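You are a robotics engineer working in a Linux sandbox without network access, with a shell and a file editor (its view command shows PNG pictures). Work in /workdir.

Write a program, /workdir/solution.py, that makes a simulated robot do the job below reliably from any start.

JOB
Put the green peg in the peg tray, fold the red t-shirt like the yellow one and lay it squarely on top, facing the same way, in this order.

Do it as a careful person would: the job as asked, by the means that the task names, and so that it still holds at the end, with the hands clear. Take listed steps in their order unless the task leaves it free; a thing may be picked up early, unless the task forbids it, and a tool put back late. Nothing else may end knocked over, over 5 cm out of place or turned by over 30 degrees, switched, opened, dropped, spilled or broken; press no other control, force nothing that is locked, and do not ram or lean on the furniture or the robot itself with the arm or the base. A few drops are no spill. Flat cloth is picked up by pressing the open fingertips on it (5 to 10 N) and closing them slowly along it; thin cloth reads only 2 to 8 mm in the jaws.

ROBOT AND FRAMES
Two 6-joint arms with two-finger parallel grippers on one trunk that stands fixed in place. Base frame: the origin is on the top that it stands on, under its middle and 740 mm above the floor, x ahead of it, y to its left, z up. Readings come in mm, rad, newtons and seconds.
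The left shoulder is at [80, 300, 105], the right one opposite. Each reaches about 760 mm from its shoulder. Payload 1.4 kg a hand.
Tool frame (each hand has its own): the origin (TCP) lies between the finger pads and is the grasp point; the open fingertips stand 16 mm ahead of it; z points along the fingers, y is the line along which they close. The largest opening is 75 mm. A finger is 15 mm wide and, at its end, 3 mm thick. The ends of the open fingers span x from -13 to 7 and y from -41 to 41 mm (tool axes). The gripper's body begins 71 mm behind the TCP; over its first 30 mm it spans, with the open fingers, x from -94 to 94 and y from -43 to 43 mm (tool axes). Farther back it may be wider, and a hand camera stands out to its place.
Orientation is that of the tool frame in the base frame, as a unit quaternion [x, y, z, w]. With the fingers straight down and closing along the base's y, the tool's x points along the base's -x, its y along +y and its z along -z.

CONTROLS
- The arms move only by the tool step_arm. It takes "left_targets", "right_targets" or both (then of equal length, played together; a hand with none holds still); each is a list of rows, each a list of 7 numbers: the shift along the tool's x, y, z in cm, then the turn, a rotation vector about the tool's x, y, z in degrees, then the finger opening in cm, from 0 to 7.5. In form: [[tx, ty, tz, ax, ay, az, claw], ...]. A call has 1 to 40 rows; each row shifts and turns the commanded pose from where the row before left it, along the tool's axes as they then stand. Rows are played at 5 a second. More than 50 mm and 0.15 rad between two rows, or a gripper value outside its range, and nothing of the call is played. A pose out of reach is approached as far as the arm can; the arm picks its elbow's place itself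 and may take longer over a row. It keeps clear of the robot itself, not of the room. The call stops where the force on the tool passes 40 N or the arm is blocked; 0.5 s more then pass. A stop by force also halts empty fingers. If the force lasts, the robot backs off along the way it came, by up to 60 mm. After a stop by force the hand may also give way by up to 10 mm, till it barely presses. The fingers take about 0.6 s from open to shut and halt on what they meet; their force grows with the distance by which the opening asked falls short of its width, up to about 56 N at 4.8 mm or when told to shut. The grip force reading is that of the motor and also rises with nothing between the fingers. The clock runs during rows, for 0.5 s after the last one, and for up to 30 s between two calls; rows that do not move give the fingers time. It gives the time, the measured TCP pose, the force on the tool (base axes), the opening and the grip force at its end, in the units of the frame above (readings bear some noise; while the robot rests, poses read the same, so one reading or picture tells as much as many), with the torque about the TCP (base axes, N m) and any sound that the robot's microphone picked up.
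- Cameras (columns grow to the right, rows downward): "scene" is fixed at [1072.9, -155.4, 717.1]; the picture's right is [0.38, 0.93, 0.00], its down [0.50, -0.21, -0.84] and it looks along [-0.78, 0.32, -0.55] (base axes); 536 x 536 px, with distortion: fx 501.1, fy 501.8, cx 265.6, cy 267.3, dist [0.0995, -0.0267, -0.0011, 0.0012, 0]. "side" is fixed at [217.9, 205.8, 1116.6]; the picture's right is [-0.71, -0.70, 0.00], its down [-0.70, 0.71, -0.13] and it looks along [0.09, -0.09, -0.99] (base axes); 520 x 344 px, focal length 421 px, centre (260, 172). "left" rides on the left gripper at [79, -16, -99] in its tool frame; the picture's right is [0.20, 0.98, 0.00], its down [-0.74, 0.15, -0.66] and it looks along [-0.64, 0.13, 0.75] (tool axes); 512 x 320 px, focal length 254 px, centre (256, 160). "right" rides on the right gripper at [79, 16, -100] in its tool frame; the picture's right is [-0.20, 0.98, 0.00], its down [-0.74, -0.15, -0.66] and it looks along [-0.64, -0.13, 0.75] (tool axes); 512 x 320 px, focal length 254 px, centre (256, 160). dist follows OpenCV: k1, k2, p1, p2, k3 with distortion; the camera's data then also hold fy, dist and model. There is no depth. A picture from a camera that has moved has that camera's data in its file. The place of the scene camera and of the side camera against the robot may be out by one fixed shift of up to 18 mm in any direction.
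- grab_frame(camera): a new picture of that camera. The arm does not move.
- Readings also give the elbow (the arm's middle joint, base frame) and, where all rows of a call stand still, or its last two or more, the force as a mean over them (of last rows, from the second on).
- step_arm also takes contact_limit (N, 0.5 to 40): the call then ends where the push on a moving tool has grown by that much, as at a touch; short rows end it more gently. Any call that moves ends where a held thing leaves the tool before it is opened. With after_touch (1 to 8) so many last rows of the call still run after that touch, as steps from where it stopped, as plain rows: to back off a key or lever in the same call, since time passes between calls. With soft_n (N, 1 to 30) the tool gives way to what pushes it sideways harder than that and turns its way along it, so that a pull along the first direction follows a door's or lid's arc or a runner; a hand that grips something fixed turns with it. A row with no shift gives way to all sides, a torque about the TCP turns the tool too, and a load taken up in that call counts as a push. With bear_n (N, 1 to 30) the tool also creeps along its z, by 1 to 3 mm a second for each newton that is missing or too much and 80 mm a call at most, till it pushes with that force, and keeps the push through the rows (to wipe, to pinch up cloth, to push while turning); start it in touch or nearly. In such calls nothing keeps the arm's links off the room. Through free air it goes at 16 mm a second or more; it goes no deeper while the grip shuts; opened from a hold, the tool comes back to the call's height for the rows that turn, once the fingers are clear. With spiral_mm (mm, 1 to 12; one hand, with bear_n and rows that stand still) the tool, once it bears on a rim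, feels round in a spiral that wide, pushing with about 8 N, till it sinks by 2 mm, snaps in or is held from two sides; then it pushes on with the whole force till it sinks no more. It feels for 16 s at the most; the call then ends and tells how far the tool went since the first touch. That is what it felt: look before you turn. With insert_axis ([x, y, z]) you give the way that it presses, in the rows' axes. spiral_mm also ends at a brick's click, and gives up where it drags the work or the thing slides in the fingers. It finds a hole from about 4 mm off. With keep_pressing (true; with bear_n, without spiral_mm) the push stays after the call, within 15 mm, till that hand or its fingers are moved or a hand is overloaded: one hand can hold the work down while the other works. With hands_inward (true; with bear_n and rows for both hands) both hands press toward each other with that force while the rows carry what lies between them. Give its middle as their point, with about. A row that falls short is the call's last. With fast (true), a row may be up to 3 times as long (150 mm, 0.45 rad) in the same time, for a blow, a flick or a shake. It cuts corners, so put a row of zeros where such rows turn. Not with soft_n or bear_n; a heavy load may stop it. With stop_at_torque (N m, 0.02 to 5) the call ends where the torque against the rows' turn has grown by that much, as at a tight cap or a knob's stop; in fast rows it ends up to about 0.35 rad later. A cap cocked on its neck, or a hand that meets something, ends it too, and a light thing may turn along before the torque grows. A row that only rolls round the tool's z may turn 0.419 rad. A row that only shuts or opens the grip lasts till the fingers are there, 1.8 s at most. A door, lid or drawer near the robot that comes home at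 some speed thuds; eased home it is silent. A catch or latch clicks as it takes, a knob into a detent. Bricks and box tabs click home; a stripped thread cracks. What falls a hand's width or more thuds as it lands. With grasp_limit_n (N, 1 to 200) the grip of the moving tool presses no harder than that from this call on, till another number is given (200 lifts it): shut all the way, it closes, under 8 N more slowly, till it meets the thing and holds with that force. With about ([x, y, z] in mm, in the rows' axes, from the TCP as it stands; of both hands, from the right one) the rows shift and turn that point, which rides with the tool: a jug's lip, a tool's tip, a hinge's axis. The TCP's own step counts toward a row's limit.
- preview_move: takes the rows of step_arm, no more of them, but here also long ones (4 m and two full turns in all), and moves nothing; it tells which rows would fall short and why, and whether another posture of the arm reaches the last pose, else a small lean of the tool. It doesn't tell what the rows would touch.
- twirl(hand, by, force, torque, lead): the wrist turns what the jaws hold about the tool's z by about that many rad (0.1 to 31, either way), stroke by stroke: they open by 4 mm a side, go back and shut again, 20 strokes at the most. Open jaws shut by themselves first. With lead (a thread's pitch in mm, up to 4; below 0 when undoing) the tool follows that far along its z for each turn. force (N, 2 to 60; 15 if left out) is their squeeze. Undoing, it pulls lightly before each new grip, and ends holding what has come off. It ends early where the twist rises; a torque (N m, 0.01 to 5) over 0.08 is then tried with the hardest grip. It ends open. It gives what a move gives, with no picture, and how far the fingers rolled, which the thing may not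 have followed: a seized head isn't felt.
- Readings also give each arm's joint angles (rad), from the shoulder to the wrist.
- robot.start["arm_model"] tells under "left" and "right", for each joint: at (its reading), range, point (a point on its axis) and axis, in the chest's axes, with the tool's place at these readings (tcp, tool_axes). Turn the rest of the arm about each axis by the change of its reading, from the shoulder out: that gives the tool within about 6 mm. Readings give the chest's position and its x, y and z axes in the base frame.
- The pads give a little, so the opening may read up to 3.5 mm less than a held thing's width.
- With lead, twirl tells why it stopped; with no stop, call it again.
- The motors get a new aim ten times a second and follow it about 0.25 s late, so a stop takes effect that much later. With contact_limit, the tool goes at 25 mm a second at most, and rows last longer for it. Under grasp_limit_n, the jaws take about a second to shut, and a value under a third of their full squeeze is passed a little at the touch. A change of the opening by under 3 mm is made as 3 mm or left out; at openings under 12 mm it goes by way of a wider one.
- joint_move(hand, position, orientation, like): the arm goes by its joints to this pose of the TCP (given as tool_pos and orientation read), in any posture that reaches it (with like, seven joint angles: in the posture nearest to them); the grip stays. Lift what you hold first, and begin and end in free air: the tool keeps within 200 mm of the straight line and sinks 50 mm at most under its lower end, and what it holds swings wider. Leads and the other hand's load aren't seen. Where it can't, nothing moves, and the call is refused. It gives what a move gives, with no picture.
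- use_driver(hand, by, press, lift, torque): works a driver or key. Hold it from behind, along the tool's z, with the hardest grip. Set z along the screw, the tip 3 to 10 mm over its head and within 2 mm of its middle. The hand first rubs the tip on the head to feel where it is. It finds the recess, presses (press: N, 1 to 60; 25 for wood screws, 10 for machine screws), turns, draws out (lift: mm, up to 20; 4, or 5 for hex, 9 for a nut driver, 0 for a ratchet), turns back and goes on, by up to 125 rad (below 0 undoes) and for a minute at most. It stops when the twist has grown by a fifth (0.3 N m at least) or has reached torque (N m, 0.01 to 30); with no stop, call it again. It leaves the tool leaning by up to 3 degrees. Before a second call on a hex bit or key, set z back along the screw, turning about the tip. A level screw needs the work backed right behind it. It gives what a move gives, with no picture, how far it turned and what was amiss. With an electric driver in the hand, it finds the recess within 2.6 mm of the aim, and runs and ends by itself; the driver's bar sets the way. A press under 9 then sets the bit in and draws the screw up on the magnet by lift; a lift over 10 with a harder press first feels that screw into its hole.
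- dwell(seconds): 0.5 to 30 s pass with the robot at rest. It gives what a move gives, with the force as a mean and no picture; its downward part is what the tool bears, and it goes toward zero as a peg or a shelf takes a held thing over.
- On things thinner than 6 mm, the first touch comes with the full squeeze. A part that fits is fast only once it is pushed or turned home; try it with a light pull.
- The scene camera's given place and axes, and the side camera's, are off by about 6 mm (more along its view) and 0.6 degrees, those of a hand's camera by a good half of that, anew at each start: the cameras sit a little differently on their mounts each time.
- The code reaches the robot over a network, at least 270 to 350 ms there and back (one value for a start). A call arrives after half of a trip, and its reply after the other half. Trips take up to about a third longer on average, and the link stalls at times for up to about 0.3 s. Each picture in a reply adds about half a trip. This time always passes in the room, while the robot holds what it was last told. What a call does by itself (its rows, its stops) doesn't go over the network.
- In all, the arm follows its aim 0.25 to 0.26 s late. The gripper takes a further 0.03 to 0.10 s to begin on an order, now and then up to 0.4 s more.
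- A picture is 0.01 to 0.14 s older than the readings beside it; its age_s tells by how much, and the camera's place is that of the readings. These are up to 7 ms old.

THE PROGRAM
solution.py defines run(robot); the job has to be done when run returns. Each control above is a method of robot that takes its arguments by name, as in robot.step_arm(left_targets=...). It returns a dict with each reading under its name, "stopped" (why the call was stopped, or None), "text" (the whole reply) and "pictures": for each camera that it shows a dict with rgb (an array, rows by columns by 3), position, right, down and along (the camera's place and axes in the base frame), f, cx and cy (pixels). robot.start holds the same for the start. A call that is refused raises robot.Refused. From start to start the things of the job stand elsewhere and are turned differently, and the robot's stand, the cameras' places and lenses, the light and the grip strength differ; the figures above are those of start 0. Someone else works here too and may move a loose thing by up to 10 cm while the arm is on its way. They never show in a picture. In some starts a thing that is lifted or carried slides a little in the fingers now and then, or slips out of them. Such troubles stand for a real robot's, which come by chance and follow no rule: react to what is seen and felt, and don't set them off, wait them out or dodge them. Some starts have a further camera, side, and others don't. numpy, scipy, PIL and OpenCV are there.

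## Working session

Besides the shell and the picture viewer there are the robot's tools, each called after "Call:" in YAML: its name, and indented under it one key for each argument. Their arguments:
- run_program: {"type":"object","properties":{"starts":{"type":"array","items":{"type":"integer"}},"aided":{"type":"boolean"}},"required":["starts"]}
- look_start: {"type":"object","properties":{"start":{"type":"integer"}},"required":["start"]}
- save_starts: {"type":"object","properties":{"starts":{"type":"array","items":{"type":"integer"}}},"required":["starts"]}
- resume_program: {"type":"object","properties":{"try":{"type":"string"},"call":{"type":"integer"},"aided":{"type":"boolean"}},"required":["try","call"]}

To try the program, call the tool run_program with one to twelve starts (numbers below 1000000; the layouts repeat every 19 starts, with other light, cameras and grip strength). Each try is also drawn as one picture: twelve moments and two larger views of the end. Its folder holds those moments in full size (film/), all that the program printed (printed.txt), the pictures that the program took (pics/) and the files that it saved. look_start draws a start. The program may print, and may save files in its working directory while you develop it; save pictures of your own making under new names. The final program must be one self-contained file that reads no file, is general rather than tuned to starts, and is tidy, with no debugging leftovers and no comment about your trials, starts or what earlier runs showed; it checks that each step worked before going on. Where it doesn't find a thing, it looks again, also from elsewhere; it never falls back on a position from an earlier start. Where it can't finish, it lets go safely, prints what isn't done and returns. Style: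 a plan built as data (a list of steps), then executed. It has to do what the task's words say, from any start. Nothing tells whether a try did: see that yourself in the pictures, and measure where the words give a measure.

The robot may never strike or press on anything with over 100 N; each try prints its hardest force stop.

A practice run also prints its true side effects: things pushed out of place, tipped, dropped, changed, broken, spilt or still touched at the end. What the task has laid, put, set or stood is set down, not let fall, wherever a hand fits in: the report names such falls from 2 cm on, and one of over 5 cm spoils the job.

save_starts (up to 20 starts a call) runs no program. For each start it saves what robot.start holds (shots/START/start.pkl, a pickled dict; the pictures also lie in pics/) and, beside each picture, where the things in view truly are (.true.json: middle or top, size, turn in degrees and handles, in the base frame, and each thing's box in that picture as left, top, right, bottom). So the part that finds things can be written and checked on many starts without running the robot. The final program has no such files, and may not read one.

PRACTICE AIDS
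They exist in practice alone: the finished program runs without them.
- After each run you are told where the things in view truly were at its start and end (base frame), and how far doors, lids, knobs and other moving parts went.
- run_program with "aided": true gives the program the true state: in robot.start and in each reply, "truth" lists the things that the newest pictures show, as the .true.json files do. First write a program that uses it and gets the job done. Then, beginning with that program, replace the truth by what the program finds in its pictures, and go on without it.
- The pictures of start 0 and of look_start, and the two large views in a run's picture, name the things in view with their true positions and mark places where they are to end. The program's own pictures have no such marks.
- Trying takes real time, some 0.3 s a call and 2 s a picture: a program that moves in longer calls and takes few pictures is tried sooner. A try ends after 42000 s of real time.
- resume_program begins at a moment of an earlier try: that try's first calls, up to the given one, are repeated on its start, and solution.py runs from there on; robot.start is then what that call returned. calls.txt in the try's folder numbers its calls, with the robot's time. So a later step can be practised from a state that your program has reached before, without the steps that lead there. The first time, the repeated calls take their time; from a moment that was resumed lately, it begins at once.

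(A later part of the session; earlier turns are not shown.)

```bash
cd /workdir; ls; ls src dev; wc -l src/*.py
```

```text
dev
pics
runs
shots
solution.py
src
start0
dev:
balls.pkl
base.py
bstats.py
chk1.py
col.pkl
col.py
e1.py
e2.py
e3.py
e4.py
ed.py
fake.py
fake2.py
fin.py
fit2.py
fit3.py
fit4.py
fitcol.py
fitj.py
kin.py
last.py
m_scene_0.png
m_scene_1.png
m_scene_2.png
m_side_0.png
m_side_1.png
m_side_2.png
mk.sh
mont.py
mot0.py
o.png
o1.png
o2.png
o5.png
opt0.py
ortho.py
pinchstats.py
r10.py
r11.py
r12.py
r13.py
r14.py
r15.py
r16.py
r17.py
rep.py
show.py
src_011
src_012
src_013
src_014
src_015
src_016
t1.py
t10.py
t11.py
t12.py
t13.py
t2.py
t3.py
t4.py
t5.py
t6.py
t7.py
t8.py
t9.py
tips.py
tr.py
tr2.py
vt.py

src:
1_kin.py
2_arms.py
3_see.py
4_work.py
5_job.py
dbg.py
mk.sh
  193 src/1_kin.py
  167 src/2_arms.py
  225 src/3_see.py
  203 src/4_work.py
  380 src/5_job.py
   82 src/dbg.py
 1250 total
```

```bash
cd /workdir; cat src/1_kin.py src/2_arms.py
```

```text
"""Put the green peg in its tray, then fold the red t-shirt and lay it on the pile.

Lengths are in mm.  All places are in the table's frame: the base frame turned so that ALONG runs
along the table's front edge, toward the pile, and INWARD away from that edge.  A hand's place is
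that of its fingertips.
"""
import contextlib
import itertools
import math
import re
from collections import namedtuple

import cv2
import numpy as np
from scipy import ndimage
from scipy.spatial.transform import Rotation

# ---------------------------------------------------------------------------------- geometry

ALONG, INWARD, UP = np.eye(3)
FLAT = np.array([1.0, 1.0, 0.0])


def at(x, y, z=0.0):
    return np.array([x, y, z], float)


def length(vector):
    return float(np.linalg.norm(vector))


def unit(vector):
    return vector / max(length(vector), 1e-9)


def toward(angle):
    return at(math.cos(angle), math.sin(angle))


def bearing(vector):
    return math.atan2(vector[1], vector[0])


def left_of(vector):
    return at(-vector[1], vector[0])


def turned(angle):
    return np.column_stack([toward(angle), left_of(toward(angle)), UP])


def wrapped(angle, period=2 * math.pi):
    return (angle + period / 2) % period - period / 2


# -------------------------------------------------------------------------------- kinematics

HANDS = ("left", "right")
MOUNT_ANGLE = math.pi / 4
TO_TABLE = turned(-MOUNT_ANGLE)
FOOT = {"left": TO_TABLE @ at(60, 300), "right": TO_TABLE @ at(60, -300)}
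POLE = unit(TO_TABLE @ at(-0.28, 0, 1))
TIP = at(-3, 0, 16)
SHOULDER_OUT, SHOULDER_UP, UPPER_ARM, FOREARM, FOREARM_BEND = 20.0, 105.0, 264.0, 252.2, 0.2402
WRIST, HAND, CRANK = 74.0, 166.3 + TIP[2], 44.0 + TIP[0]
LOW = np.array([-2.5 - MOUNT_ANGLE, -1.53, 0.30, -1.535, -1.535, -2.059])
HIGH = np.array([2.5 - MOUNT_ANGLE, 2.05, 3.05, 1.535, 1.535, 2.059])
PARKED = {"left": np.array([0.55, -0.55, 1.9, 1.0, 0, 0]), "right": np.array([-1.45, -0.45, 1.8, 1.0, 0, 0])}

# Balls that cover a hand (tool axes) and, after them, the links behind it.
HAND_BALLS = np.array([[79, 0, -99], [30, 0, -120], [-44, 0, -105], [-70, 0, -88], [-20, 0, -45], [-44, 0, -166]]) - TIP
RADII = np.array([24, 18, 50, 40, 28, 45, 40, 48, 40, 42, 45, 55, 45.0])


def chain(hand, joints):
    """Fingertip places, tool axes and covering balls for rows of (pan, shoulder, elbow, pitch, yaw, roll)."""
    pan, lift, bend, pitch, yaw, roll = np.atleast_2d(joints).T[:, :, None]
    out, side = np.cos(pan) * ALONG + np.sin(pan) * INWARD, np.cos(pan) * INWARD - np.sin(pan) * ALONG

    def ray(angle):
        return np.sin(angle) * out + np.cos(angle) * UP

    shoulder = FOOT[hand] + SHOULDER_UP * UP + SHOULDER_OUT * out
    elbow = shoulder + UPPER_ARM * ray(lift)
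    wrist = elbow + FOREARM * ray(lift + bend - FOREARM_BEND)
    link, belly = ray(lift + bend + pitch), ray(lift + bend + pitch + math.pi / 2)
    knuckle = wrist + WRIST * link
    z, flank = np.cos(yaw) * link + np.sin(yaw) * side, np.cos(yaw) * side - np.sin(yaw) * link
    x, y = np.cos(roll) * belly + np.sin(roll) * flank, np.cos(roll) * flank - np.sin(roll) * belly
    tips, axes = knuckle + HAND * z + CRANK * x, np.stack([x, y, z], 2)
    links = [knuckle - 55 * belly, wrist, wrist - 35 * belly, (2 * wrist + elbow) / 3, (wrist + 2 * elbow) / 3,
             elbow, (elbow + shoulder) / 2]
    balls = np.concatenate([tips[:, None] + np.einsum("nij,kj->nki", axes, HAND_BALLS), np.stack(links, 1)], 1)
    return tips, axes, balls


def pose_of(hand, joints):
    tips, axes, _ = chain(hand, joints)
    return tips[0], axes[0]


def reach_with(hand, tip, wrists):
    """Joints that bring the fingertips to tip with each row of (slope, yaw, roll), and the spans they need."""
    slope, yaw, roll = wrists.T
    ahead = WRIST + HAND * np.cos(yaw) - CRANK * np.sin(roll) * np.sin(yaw)
    aside = HAND * np.sin(yaw) + CRANK * np.sin(roll) * np.cos(yaw)
    offset = (tip - FOOT[hand]) * FLAT
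    swing = np.arcsin(np.clip(aside / max(length(offset), 1.0), -0.99, 0.99))
    out = length(offset) * np.cos(swing) - SHOULDER_OUT - ahead * np.sin(slope) - CRANK * np.cos(roll) * np.cos(slope)
    up = tip[2] - SHOULDER_UP - ahead * np.cos(slope) + CRANK * np.cos(roll) * np.sin(slope)
    span = np.hypot(out, up)
    cosine = np.clip((span ** 2 - UPPER_ARM ** 2 - FOREARM ** 2) / (2 * UPPER_ARM * FOREARM), -0.999, 0.9999)
    bend = np.arccos(cosine) + FOREARM_BEND
    lift = np.arctan2(out, up) - np.arctan2(FOREARM * np.sqrt(1 - cosine ** 2), UPPER_ARM + FOREARM * cosine)
    return np.stack([bearing(offset) - swing, lift, bend, slope - lift - bend, yaw, roll], 1), span


def joints_for(hand, tip, axes):
    x, _, z = axes.T
    out = unit((tip - HAND * z - CRANK * x - FOOT[hand]) * FLAT)
    slope = wrapped(math.atan2(z @ out, z[2]) - 2.5) + 2.5
    belly = math.cos(slope) * out - math.sin(slope) * UP
    yaw = math.asin(np.clip(z @ left_of(out), -1, 1))
    roll = math.atan2(x @ np.cross(z, belly), x @ belly)
    return reach_with(hand, tip, np.array([[slope, yaw, roll]]))[0][0]


# A hand's goal: where its fingertips go, and wishes (line in the tool, its direction, weight) for its attitude.
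Goal = namedtuple("Goal", "tip wishes")
CLOSING, FINGERS = np.eye(3)[1:]


def gripping(tip, closing, pointing=-UP):
    """The goal with the fingers pointing that way and both fingertips level on the line of closing."""
    return Goal(tip, [(CLOSING, closing, at(4, 4, 30)), (FINGERS, unit(pointing), 2.0)])


def strain(hand, goal, wrists, boxes):
    """How far each candidate wrist misses the wishes, the joint ranges and the room it needs; and its balls."""
    joints, span = reach_with(hand, goal.tip, wrists)
    _, axes, balls = chain(hand, joints)
    near = balls[:, :9]
    terms = [weight * (axes @ line - direction) for line, direction, weight in goal.wishes]
    terms.append(0.6 * np.maximum(0, span - 498)[:, None])
    terms.append(60 * np.maximum(0, np.maximum(LOW + 0.1 - joints, joints - HIGH + 0.1)))
    girth = np.interp(balls[:, :, 2], (130, 190), (78, 62))
    overlaps = [RADII + 5 - balls[:, :, 2], RADII + girth - np.linalg.norm(np.cross(balls, POLE), axis=2)]
    for other, foot in FOOT.items():
        count, room = (6, 80) if other == hand else (9, 70)
        overlaps.append(RADII[:count] + room - np.linalg.norm((balls[:, :count] - foot) * FLAT, axis=2))
    for box in boxes:
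        outside = np.abs((near - box.centre * FLAT) @ turned(box.angle)) - at(*np.divide(box.size, 2), box.centre[2])
        overlaps.append(RADII[:9] + 5 - np.linalg.norm(np.maximum(0, outside), axis=2))
    return np.concatenate(terms + [0.3 * np.maximum(0, overlap) for overlap in overlaps], 1), balls


def solve(goals, start, boxes, idle=None, keep=0.25):
    """The posture near start that best meets the hands' goals, and its remaining strain."""
    first = np.concatenate([[start[hand][1:4].sum(), *start[hand][4:]] for hand in goals])
    count = len(first)
    resting = [chain(hand, joints)[2] for hand, joints in (idle or {}).items()]

    def residuals(wrists):
        terms, bodies = [keep * (wrists - first)], list(resting)
        for index, (hand, goal) in enumerate(goals.items()):
            term, balls = strain(hand, goal, wrists[:, 3 * index:3 * index + 3], boxes)
            terms.append(term)
            bodies.append(balls)
        if len(bodies) == 2:
            gaps = np.linalg.norm(bodies[0][:, :, None] - bodies[1][:, None], axis=3) - RADII[:, None] - RADII
            terms.append(0.15 * np.maximum(0, 35 - gaps).reshape(len(wrists), -1))
        return np.concatenate(terms, 1)

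    wrists, probes = first, np.vstack([np.zeros(count), 1e-5 * np.eye(count)])
    for _ in range(30):
        rows = residuals(wrists + probes)
        slopes = (rows[1:] - rows[0]) / 1e-5
        step = -np.linalg.solve(slopes @ slopes.T + 0.3 * np.eye(count), slopes @ rows[0])
        trials = wrists + np.outer([0, 1, 0.5, 0.25, 0.1, 0.03], step * min(1, 0.5 / (np.abs(step).max() + 1e-9)))
        costs = (residuals(trials) ** 2).sum(1)
        wrists = trials[costs.argmin()]
        if costs.min() > costs[0] - 1e-3:
            break
    posture = {hand: reach_with(hand, goal.tip, wrists[None, 3 * index:3 * index + 3])[0][0]
               for index, (hand, goal) in enumerate(goals.items())}
    return posture, float((residuals(wrists[None])[0, count:] ** 2).sum())


def solve_afresh(hand, goal, boxes):
    """One arm's best joints for a goal, from whichever way round the wrist gets there."""
    slope = 2.9 - max(0.0, goal.tip[2] - 100) / 250
    seeds = reach_with(hand, goal.tip, np.array([[slope, 0, roll] for roll in (-1.4, 0, 1.4)]))[0]
    return min((solve({hand: goal}, {hand: seed}, boxes, keep=0.02) for seed in seeds), key=lambda found: found[1])


# ------------------------------------------------------------------------------------ motion

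FRICTION = np.radians([0.45, 0.8, 0.9, 2.2, 2.0, 1.3])
SAG = np.radians([0, 0.3, -0.2, 0.6, 0, 0])
STIFFNESS = 1000.0 * np.array([80, 80, 80, 10, 10, 10])
FULL_STEP, FULL_TURN, MOST_ROWS, WATCHED_ROWS = 46.0, 0.14, 40, 14
CLEAR_HEIGHT, DEEPEST, HOLDING, FIRM = 115.0, 46.0, 0.7, 1.8

# A stretch of motion: postures to pass, the finger opening at its end, and the longest step of a row.
Leg = namedtuple("Leg", "postures opening step rows", defaults=(FULL_STEP, 1))


class Setback(Exception):
    """A step did not go as planned; the scene has to be looked at again."""


class Unseen(Setback):
    """A thing does not show in the pictures; it has to be looked for from other places."""


def pressing(posture, force):
    """The aim at which the soft joints make the fingertips bear straight down with force."""
    aims = {}
    for hand, joints in posture.items():
        heights = chain(hand, joints + np.vstack([np.zeros(6), 1e-4 * np.eye(6)]))[0][:, 2]
        levers = (heights[1:] - heights[0]) / 1e-4
        aims[hand] = joints - min(force, DEEPEST / (levers ** 2 / STIFFNESS).sum()) * levers / STIFFNESS
    return aims


def paced(aims, leg):
    """Poses along the joint aims, for each hand, spaced evenly and no farther apart than the leg allows."""
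    knots = np.arange(len(aims))
    fine = np.linspace(0, knots[-1], 16 * knots[-1] + 1)

    def between(hand, places):
        joints = np.array([aim[hand] for aim in aims])
        return chain(hand, np.stack([np.interp(places, knots, column) for column in joints.T], 1))[:2]

    effort = np.full(len(fine) - 1, 1e-6)
    for hand in aims[0]:
        tips, axes = between(hand, fine)
        turns = np.arccos(np.clip((np.einsum("nij,nij->n", axes[1:], axes[:-1]) - 1) / 2, -1, 1))
        shifts = np.linalg.norm(np.diff(tips, axis=0), axis=1)
        effort = np.maximum(effort, np.maximum(shifts / leg.step, turns / (FULL_TURN * max(1, leg.step / FULL_STEP))))
    total = np.concatenate([[0], np.cumsum(effort)])
    marks = np.linspace(0, total[-1], max(math.ceil(total[-1]), leg.rows) + 1)[1:]
    return {hand: list(zip(*between(hand, np.interp(marks, total, fine)))) for hand in aims[0]}


def rejoining(pose, step):
    """Two steps that lead from a pose to one of a path."""
    turn = Rotation.from_matrix(pose[1].T @ step[1]).as_rotvec()
    return [(pose[0] + part * (step[0] - pose[0]), pose[1] @ Rotation.from_rotvec(part * turn).as_matrix(), step[2])
            for part in (1 / 3, 2 / 3)]


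class Arms:
    """Plans and plays the arms' moves, aiming each joint ahead by what its friction holds back."""

    def __init__(self, robot):
        self.robot, self.reading, self.boxes = robot, robot.start, []
        self.aim = {hand: self.pose(hand) for hand in HANDS}
        self.claw = {hand: min(75.0, self.opening(hand)) for hand in HANDS}
        self.lead = {hand: np.array([FRICTION - SAG, -FRICTION - SAG]) for hand in HANDS}

    def pose(self, hand):
        axes = TO_TABLE @ Rotation.from_quat(self.reading[hand + "_orientation"]).as_matrix()
        return TO_TABLE @ self.reading[hand + "_tool_pos"] + axes @ TIP, axes

    def opening(self, hand):
        return self.reading[hand + "_opening"]

    def posture(self, hands=HANDS):
        return {hand: joints_for(hand, *self.pose(hand)) for hand in hands}

    def through(self, posture, stations, idle=None):
        """The postures that meet each station's goals in turn, from posture on, and their mean strain."""
        if idle is None:
            idle = self.posture([hand for hand in HANDS if hand not in posture])
        postures, total = [], 0.0
        for goals in stations:
            posture, cost = solve(goals, posture, self.boxes, idle)
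            postures.append(posture)
            total += cost
        return postures, total / len(stations)

    def shifted(self, posture, shift):
        """The posture with the fingertips moved by shift (one for all, or one a hand) in the same attitude."""
        goals = {}
        for hand, joints in posture.items():
            tip, axes = pose_of(hand, joints)
            goals[hand] = Goal(tip + (shift[hand] if isinstance(shift, dict) else shift),
                               [(CLOSING, axes[:, 1], at(8, 8, 30)), (FINGERS, axes[:, 2], 4.0)])
        return self.through(posture, [goals])[0][0]

    def raised(self, posture, height=CLEAR_HEIGHT):
        return self.shifted(posture, {hand: UP * max(0.0, height - pose_of(hand, joints)[0][2])
                                      for hand, joints in posture.items()})

    def travel(self, posture, opening):
        """Go to posture from above, over everything on the table."""
        way = [self.raised(self.posture(posture)), self.raised(posture), self.shifted(posture, 12 * UP)]
        self.move([Leg(way[:1], None), Leg(way[1:], opening), Leg([posture], opening, 12)], learn=True)

    def park(self):
        if any(np.abs(joints - PARKED[hand]).max() > 0.15 for hand, joints in self.posture().items()):
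            self.move([Leg([self.raised(self.posture()), PARKED], None)])

    def move(self, legs, learn=False, **options):
        """Play the legs; with learn, note how far the joints trail their aims at the end."""
        hands = list(legs[0].postures[0])
        posture = self.posture(hands)
        aims = [{hand: joints_for(hand, *self.aim[hand]) for hand in hands}]
        lead = {hand: aims[0][hand] - posture[hand] for hand in hands}
        run_up = {hand: np.zeros(6) for hand in hands}
        claw, paths = dict(self.claw), {hand: [] for hand in hands}
        for leg in legs:
            aims = aims[-1:]
            for following in leg.postures:
                for hand in hands:
                    change = following[hand] - posture[hand]
                    run_up[hand] = change + np.where(change * run_up[hand] >= 0, run_up[hand], 0)
                    lead[hand] = np.select([change > 0.002, change < -0.002], self.lead[hand], lead[hand])
                posture = following
                aims.append({hand: np.clip(posture[hand] + lead[hand], LOW + 0.01, HIGH - 0.01) for hand in hands})
            for hand, poses in paced(aims, leg).items():
                openings = np.linspace(claw[hand], claw[hand] if leg.opening is None else leg.opening, len(poses) + 1)
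                paths[hand] += [(*pose, opening) for pose, opening in zip(poses, openings[1:])]
                claw[hand] = openings[-1]
        self.play(paths, fast=any(leg.step > FULL_STEP for leg in legs), **options)
        for hand, joints in self.posture(hands if learn else []).items():
            for known, moved in zip(self.lead[hand], (run_up[hand] > 0.03, run_up[hand] < -0.03)):
                known[moved] += 0.6 * np.clip(aims[-1][hand] - joints - known, -FRICTION, FRICTION)[moved]

    def rows(self, hand, path):
        rows = []
        for tip, axes, opening in path:
            last_tip, last_axes = self.aim[hand]
            shift = last_axes.T @ (tip - axes @ TIP - last_tip) + TIP
            turn = Rotation.from_matrix(last_axes.T @ axes).as_rotvec(degrees=True)
            rows.append([*(shift / 10).tolist(), *turn.tolist(), float(opening) / 10])
            self.aim[hand], self.claw[hand] = (tip, axes), opening
        return rows

    def play(self, paths, most=MOST_ROWS, **options):
        """Play each hand's poses in calls of at most so many rows; a thing that only shifts in the fingers does not end them."""
        while any(paths.values()):
            count = max(map(len, paths.values()))
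            done = math.ceil(count / math.ceil(count / most))
            rows = {hand + "_targets": self.rows(hand, path[:done]) for hand, path in paths.items()}
            try:
                self.reading = self.robot.step_arm(**rows, **options)
            except self.robot.Refused as refusal:
                self.reading = dict(self.robot.dwell(seconds=0.5), stopped=str(refusal))
            stopped = self.reading["stopped"]
            if stopped or "out of reach" in self.reading["text"]:
                self.aim.update({hand: self.pose(hand) for hand in paths})
                shifted = re.search(r"row (\d+).*left the tool", stopped or "")
                if not shifted or min(map(self.opening, paths)) < HOLDING:
                    raise Setback(stopped or "a pose was out of reach")
                done = int(shifted[1]) - 1
            paths = {hand: path[done:] for hand, path in paths.items()}
            if stopped:
                paths = {hand: rejoining(self.aim[hand], path[0]) + path for hand, path in paths.items()}
```

```bash
cd /workdir; cat src/3_see.py
```

```text
# ------------------------------------------------------------------------------------ vision

CELL, GRID_CORNER, GRID_SHAPE = 2.0, at(-230, -500), (390, 620)

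# Colours as (least hue, greatest hue, least saturation), measured against the bare table.
HUES = {"red": (-35, 25, 0.27), "brown": (22, 62, 0.17), "yellow": (58, 100, 0.21), "green": (100, 178, 0.13),
        "blue": (190, 280, 0.17)}
TRAY_COLOURS = ("brown", "blue", "green")
COLLAR = 57.0

# A rectangular thing: the middle of its top, the bearing of its length, and (length, width).
Box = namedtuple("Box", "centre angle size")


def cell_of(point):
    return np.round((point - GRID_CORNER)[..., :2] / CELL).astype(int)


def place_of(cells):
    return GRID_CORNER + CELL * np.asarray(cells, float) @ np.eye(2, 3)


GRID = place_of(np.dstack(np.indices(GRID_SHAPE)[::-1]))


def window(field, point, half):
    """The part of a map that lies within half cells of point; zero beyond the map."""
    column, row = cell_of(point)
    return cv2.warpAffine(field, np.float32([[1, 0, half - column], [0, 1, half - row]]), (2 * half + 1,) * 2)


class View:
    """A picture, with what is needed to lay it out as a map of the table."""

    def __init__(self, camera, picture, arms, white=np.array([0.06, 0.16, 5.0]), shift=0.0):
        self.picture = picture
        self.position = TO_TABLE @ picture["position"] + shift
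        self.axes = TO_TABLE @ np.column_stack([picture[name] for name in ("right", "down", "along")])
        logs = np.log(cv2.GaussianBlur(np.float32(picture["rgb"]), (0, 0), 0.7) + 4)
        self.tones = np.dstack([logs[..., 0] - logs[..., 1], logs[..., 1] - logs[..., 2], logs.mean(2)])
        self.clear = self.unhidden(camera, arms)
        self.white = self.table_tone(white)

    def pixels(self, points):
        x, y, depth = np.moveaxis((points - self.position) @ self.axes, -1, 0)
        x, y = x / np.maximum(depth, 1), y / np.maximum(depth, 1)
        if "dist" in self.picture:
            k1, k2, p1, p2, k3 = self.picture["dist"]
            square = np.minimum(x * x + y * y, 1.5)
            gain = 1 + square * (k1 + square * (k2 + square * k3))
            x, y = (x * gain + 2 * p1 * x * y + p2 * (square + 2 * x * x),
                    y * gain + 2 * p2 * x * y + p1 * (square + 2 * y * y))
        focal = self.picture["f"]
        pixels = np.stack([self.picture["cx"] + focal * x, self.picture["cy"] + self.picture.get("fy", focal) * y], -1)
        return np.where(depth[..., None] > 1, np.clip(pixels - 0.5, -5000, 5000), -5000).astype(np.float32)

    def unhidden(self, camera, arms):
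        """Which pixels the robot itself does not cover."""
        clear = np.ones(self.tones.shape[:2], np.uint8)
        balls = [(height * POLE, 45 if height < 40 else 16) for height in range(20, 900, 20)]
        for hand, joints in arms.posture().items():
            tip, axes = arms.pose(hand)
            if hand == camera:
                gap = arms.opening(hand) / 2
                solids = [[(x, side * y, z) for z, xs, ys in ((3, (-13, 13), (gap - 3, gap + 7)),
                                                              (-40, (-20, 22), (gap - 3, gap + 22)),
                                                              (-75, (-20, 22), (gap - 3, gap + 27)))
                           for x in xs for y in ys] for side in (-1, 1)]
                solids.append([(x, y, z) for x in (-60, 14) for y in (-52, 52) for z in (-70, -95)])
                for solid in solids:
                    cv2.fillConvexPoly(clear, cv2.convexHull(np.int32(self.pixels(tip + solid @ axes.T))), 0)
            else:
                balls += list(zip(chain(hand, joints)[2][0], RADII))
                balls += [(tip + axes @ at(0, side * arms.opening(hand) / 2, -20), 20) for side in (-1, 1)]
            balls += [(FOOT[hand] + height * UP, 55) for height in (30, 100, 170)]
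        rows, columns = np.indices(clear.shape)[:, 1::3, 1::3]
        rays = np.dstack([columns - self.picture["cx"], rows - self.picture["cy"], np.full(rows.shape, self.picture["f"])])
        rays = rays @ self.axes.T / np.linalg.norm(rays, axis=2, keepdims=True)
        centres, radii = (np.array(column) for column in zip(*balls))
        tangents = np.sqrt(np.maximum(1, ((centres - self.position) ** 2).sum(1) - (radii + 12) ** 2))
        free = np.uint8((rays @ (centres - self.position).T < tangents).all(2))
        return clear * cv2.resize(free, clear.shape[::-1], interpolation=cv2.INTER_NEAREST)

    def sample(self, height):
        """The tones on the level plane at height, and where they are known."""
        pixels = self.pixels(GRID + height * UP)
        return cv2.remap(self.tones, pixels, None, cv2.INTER_LINEAR), cv2.remap(self.clear, pixels, None, cv2.INTER_NEAREST)

    def table_tone(self, usual):
        """The tone of the bare table, or the usual one where too little of it shows."""
        tones, known = self.sample(0)
        pale = tones[(known > 0) & (np.abs(tones[..., 0]) < 0.25) & (np.abs(tones[..., 1] - 0.12) < 0.32)
                     & (np.abs(GRID[..., 1] + 80) < 250)]
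        return np.median(pale[pale[:, 2] >= np.median(pale[:, 2])], 0) if len(pale) > 400 else usual

    def map(self, colours, height):
        """Evidence for the colours on the plane at height: 1 where seen, -1 where not, 0 where unknown."""
        tones, known = self.sample(height)
        a, b, _ = np.moveaxis(tones - self.white, -1, 0)
        hue, saturation = (np.degrees(np.arctan2(b, a)) + 60) % 360 - 60, np.hypot(a, b)
        strength = np.max([saturation / least * ((hue > low) & (hue < high))
                           for low, high, least in map(HUES.get, colours)], 0)
        return np.float32(np.clip(4 * (strength - 1), -1, 1) * known)

    def collar(self, near, up, reach):
        """The middle of the collar's round seam near a point, and how clearly it shows (0 to 1)."""
        angles, steps = np.linspace(-1.3, 1.3, 60), np.arange(-reach, reach + 1, CELL)
        arc = np.outer(-np.cos(angles), up) + np.outer(np.sin(angles), left_of(up))
        centres = (near + steps[:, None, None] * up + steps[:, None] * left_of(up)).reshape(-1, 3)
        light = cv2.GaussianBlur(self.tones[..., 2], (0, 0), 0.7 * self.picture["f"] / length(near - self.position))

        def ring(image, radius):
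            values = cv2.remap(image, self.pixels(centres[:, None] + radius * arc), None, cv2.INTER_LINEAR)
            return ndimage.uniform_filter1d(values, 5, axis=1)

        flanks = np.array([[ring(light, radius + side) - ring(light, radius) for radius in COLLAR + np.array([-2, 0, 2])]
                           for side in (-5, 5)])
        seam = np.clip((flanks.min(0) - 0.3 * np.ptp(flanks, axis=0)).max(0) / 0.05, -0.3, 1) * ring(self.clear, COLLAR)
        scores = ndimage.gaussian_filter(seam.mean(1).reshape(len(steps), -1), 0.7).ravel()
        best = (scores - 0.1 * ((centres - near) ** 2).sum(1) / reach ** 2).argmax()
        return centres[best], float(scores[best])

    def rim(self, colour, height, point, outward):
        """How far beyond point, going outward, a patch of colour ends."""
        steps = np.arange(-70.0, 71.0)
        band = point + steps[:, None, None] * outward + np.arange(-24.0, 25.0, 2)[:, None] * left_of(outward)
        cells = np.float32((band - GRID_CORNER)[..., :2] / CELL)
        profile = cv2.remap(self.map([colour], height), cells, None, cv2.INTER_LINEAR).mean(1)
        drops = np.correlate(profile, np.sign(np.arange(8, -9, -1)) / 16, "valid")
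        if drops.max() < 0.6:
            raise Setback("the edge of the %s thing is not where it was" % colour)
        return steps[8 + drops.argmax()]

    def front_edge(self):
        """How far inward the table's front edge lies: where the bare top ends."""
        tones, known = self.sample(0)
        a, b, light = np.moveaxis(tones - self.white, -1, 0)
        bare = known * np.where((np.hypot(a, b) < 0.1) & (light > -0.45), 1.0, -1.0)
        rise = np.cumsum(bare[:, np.abs(GRID[0, :, 0] - 300) < 450].sum(1))
        sharpness = rise[20:] - 2 * rise[10:-10] + rise[:-20]
        return GRID[10 + sharpness[:GRID_SHAPE[0] // 3].argmax(), 0, 1] + CELL / 2


def agreement(field, pattern, slack):
    """The shift of pattern, from the middle of field, at which both agree best, and how well (-1 to 1)."""
    overlap = cv2.matchTemplate(np.abs(field), np.abs(pattern), cv2.TM_CCORR)
    scores = cv2.matchTemplate(field, pattern, cv2.TM_CCORR) / (overlap + 0.05 * np.abs(pattern).sum() + 1e-6)
    shifts = CELL * (np.dstack(np.indices(scores.shape)[::-1]) - len(scores) // 2)
    best = np.unravel_index((scores - 0.02 * (shifts ** 2).sum(2) / slack ** 2).argmax(), scores.shape)
    return at(*shifts[best]), float(scores[best])


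def fit_shape(field, corners, centre, angles, reach, slack=60.0, margin=12.0):
    """Where near centre, and at which of the angles, a polygon best matches a map; and how well."""
    half = int((np.linalg.norm(corners, axis=1).max() + margin) / CELL) + 2
    part, best = window(field, centre, half + int(reach / CELL)), None
    for angle in angles:
        inside = np.zeros((2 * half + 1,) * 2, np.uint8)
        cv2.fillPoly(inside, [np.int32(16 * (corners @ turned(angle)[:2, :2].T / CELL + half))], 1, shift=4)
        depth = ndimage.distance_transform_edt(inside) * CELL
        around = ndimage.distance_transform_edt(1 - inside) * CELL <= margin
        pattern = np.where(inside, np.where(depth <= margin, 1.0, 0.15), -1.0 * around)
        shift, score = agreement(part, np.float32(pattern), slack)
        if best is None or score > best[2]:
            best = (place_of(cell_of(centre)) + shift + centre[2] * UP, angle, score)
    return best


def corners_of(size):
    return np.array([[1, 1], [-1, 1], [-1, -1], [1, -1]]) * np.divide(size, 2)


def blobs(field, least_area):
    """The outlines of the patches in a map, largest first; hidden cells count as the nearest known ones."""
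    gap, nearest = ndimage.distance_transform_edt(field == 0, return_indices=True)
    mask = np.uint8((field[tuple(nearest)] > 0) & (gap < 25))
    mask = cv2.morphologyEx(cv2.morphologyEx(mask, cv2.MORPH_CLOSE, np.ones((3, 3))), cv2.MORPH_OPEN, np.ones((3, 3)))
    contours = sorted(cv2.findContours(mask, cv2.RETR_EXTERNAL, cv2.CHAIN_APPROX_NONE)[0], key=cv2.contourArea, reverse=True)
    return [evenly(place_of(contour[:, 0])) for contour in contours if cv2.contourArea(contour) * CELL ** 2 >= least_area]


def evenly(outline):
    """The closed outline, smoothed, with one point to a millimetre; it runs clockwise."""
    outline = ndimage.uniform_filter1d(outline, 3, axis=0, mode="wrap")
    arcs = np.concatenate([[0], np.cumsum(np.linalg.norm(outline - np.roll(outline, -1, 0), axis=1))])
    return np.column_stack([np.interp(np.arange(arcs[-1]), arcs[:-1], column, period=arcs[-1]) for column in outline.T])


def stretch(outline, point, start, end):
    """The part of an outline from start to end millimetres on from point, which count clockwise."""
    nearest = np.linalg.norm(outline - point, axis=1).argmin()
    return outline[(nearest + np.arange(start, end, np.sign(end - start))) % len(outline)]


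def line_through(points):
    """A point on the line that most of the points lie on, and its direction from the first to the last."""
    dx, dy, x, y = cv2.fitLine(np.float32(points[:, :2]), cv2.DIST_L1, 0, 0.01, 0.01).ravel()
    return at(x, y), at(dx, dy) * np.sign(at(dx, dy) @ (points[-1] - points[0]) or 1)


def crossing(outline, point, direction):
    """Where the line from point in a direction last leaves an outline."""
    aside = np.abs((outline - point) @ left_of(direction))
    return point + direction * ((outline[aside < aside.min() + 3] - point) @ direction).max()


def box_round(outline, height=0.0):
    centre, size, degrees = cv2.minAreaRect(np.float32(outline[:, :2]))
    angle = math.radians(degrees) + (math.pi / 2 if size[1] > size[0] else 0)
    return Box(at(*centre, height), wrapped(angle, math.pi), (max(size), min(size)))


def farthest(outline, direction):
    """The end of an outline in a direction."""
    extent = outline @ unit(direction)
    ends = outline[extent > extent.max() - 3]
    return ends[np.linalg.norm(ends - outline[extent.argmax()], axis=1) < 25].mean(0)


def inward_at(outline, point, radius=45):
    """The direction from a point on an outline into the shape."""
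    near = stretch(outline, point, -radius, radius)
    return unit(6 * left_of(unit(near[0] - near[-1])) + near.mean(0) - point)
```

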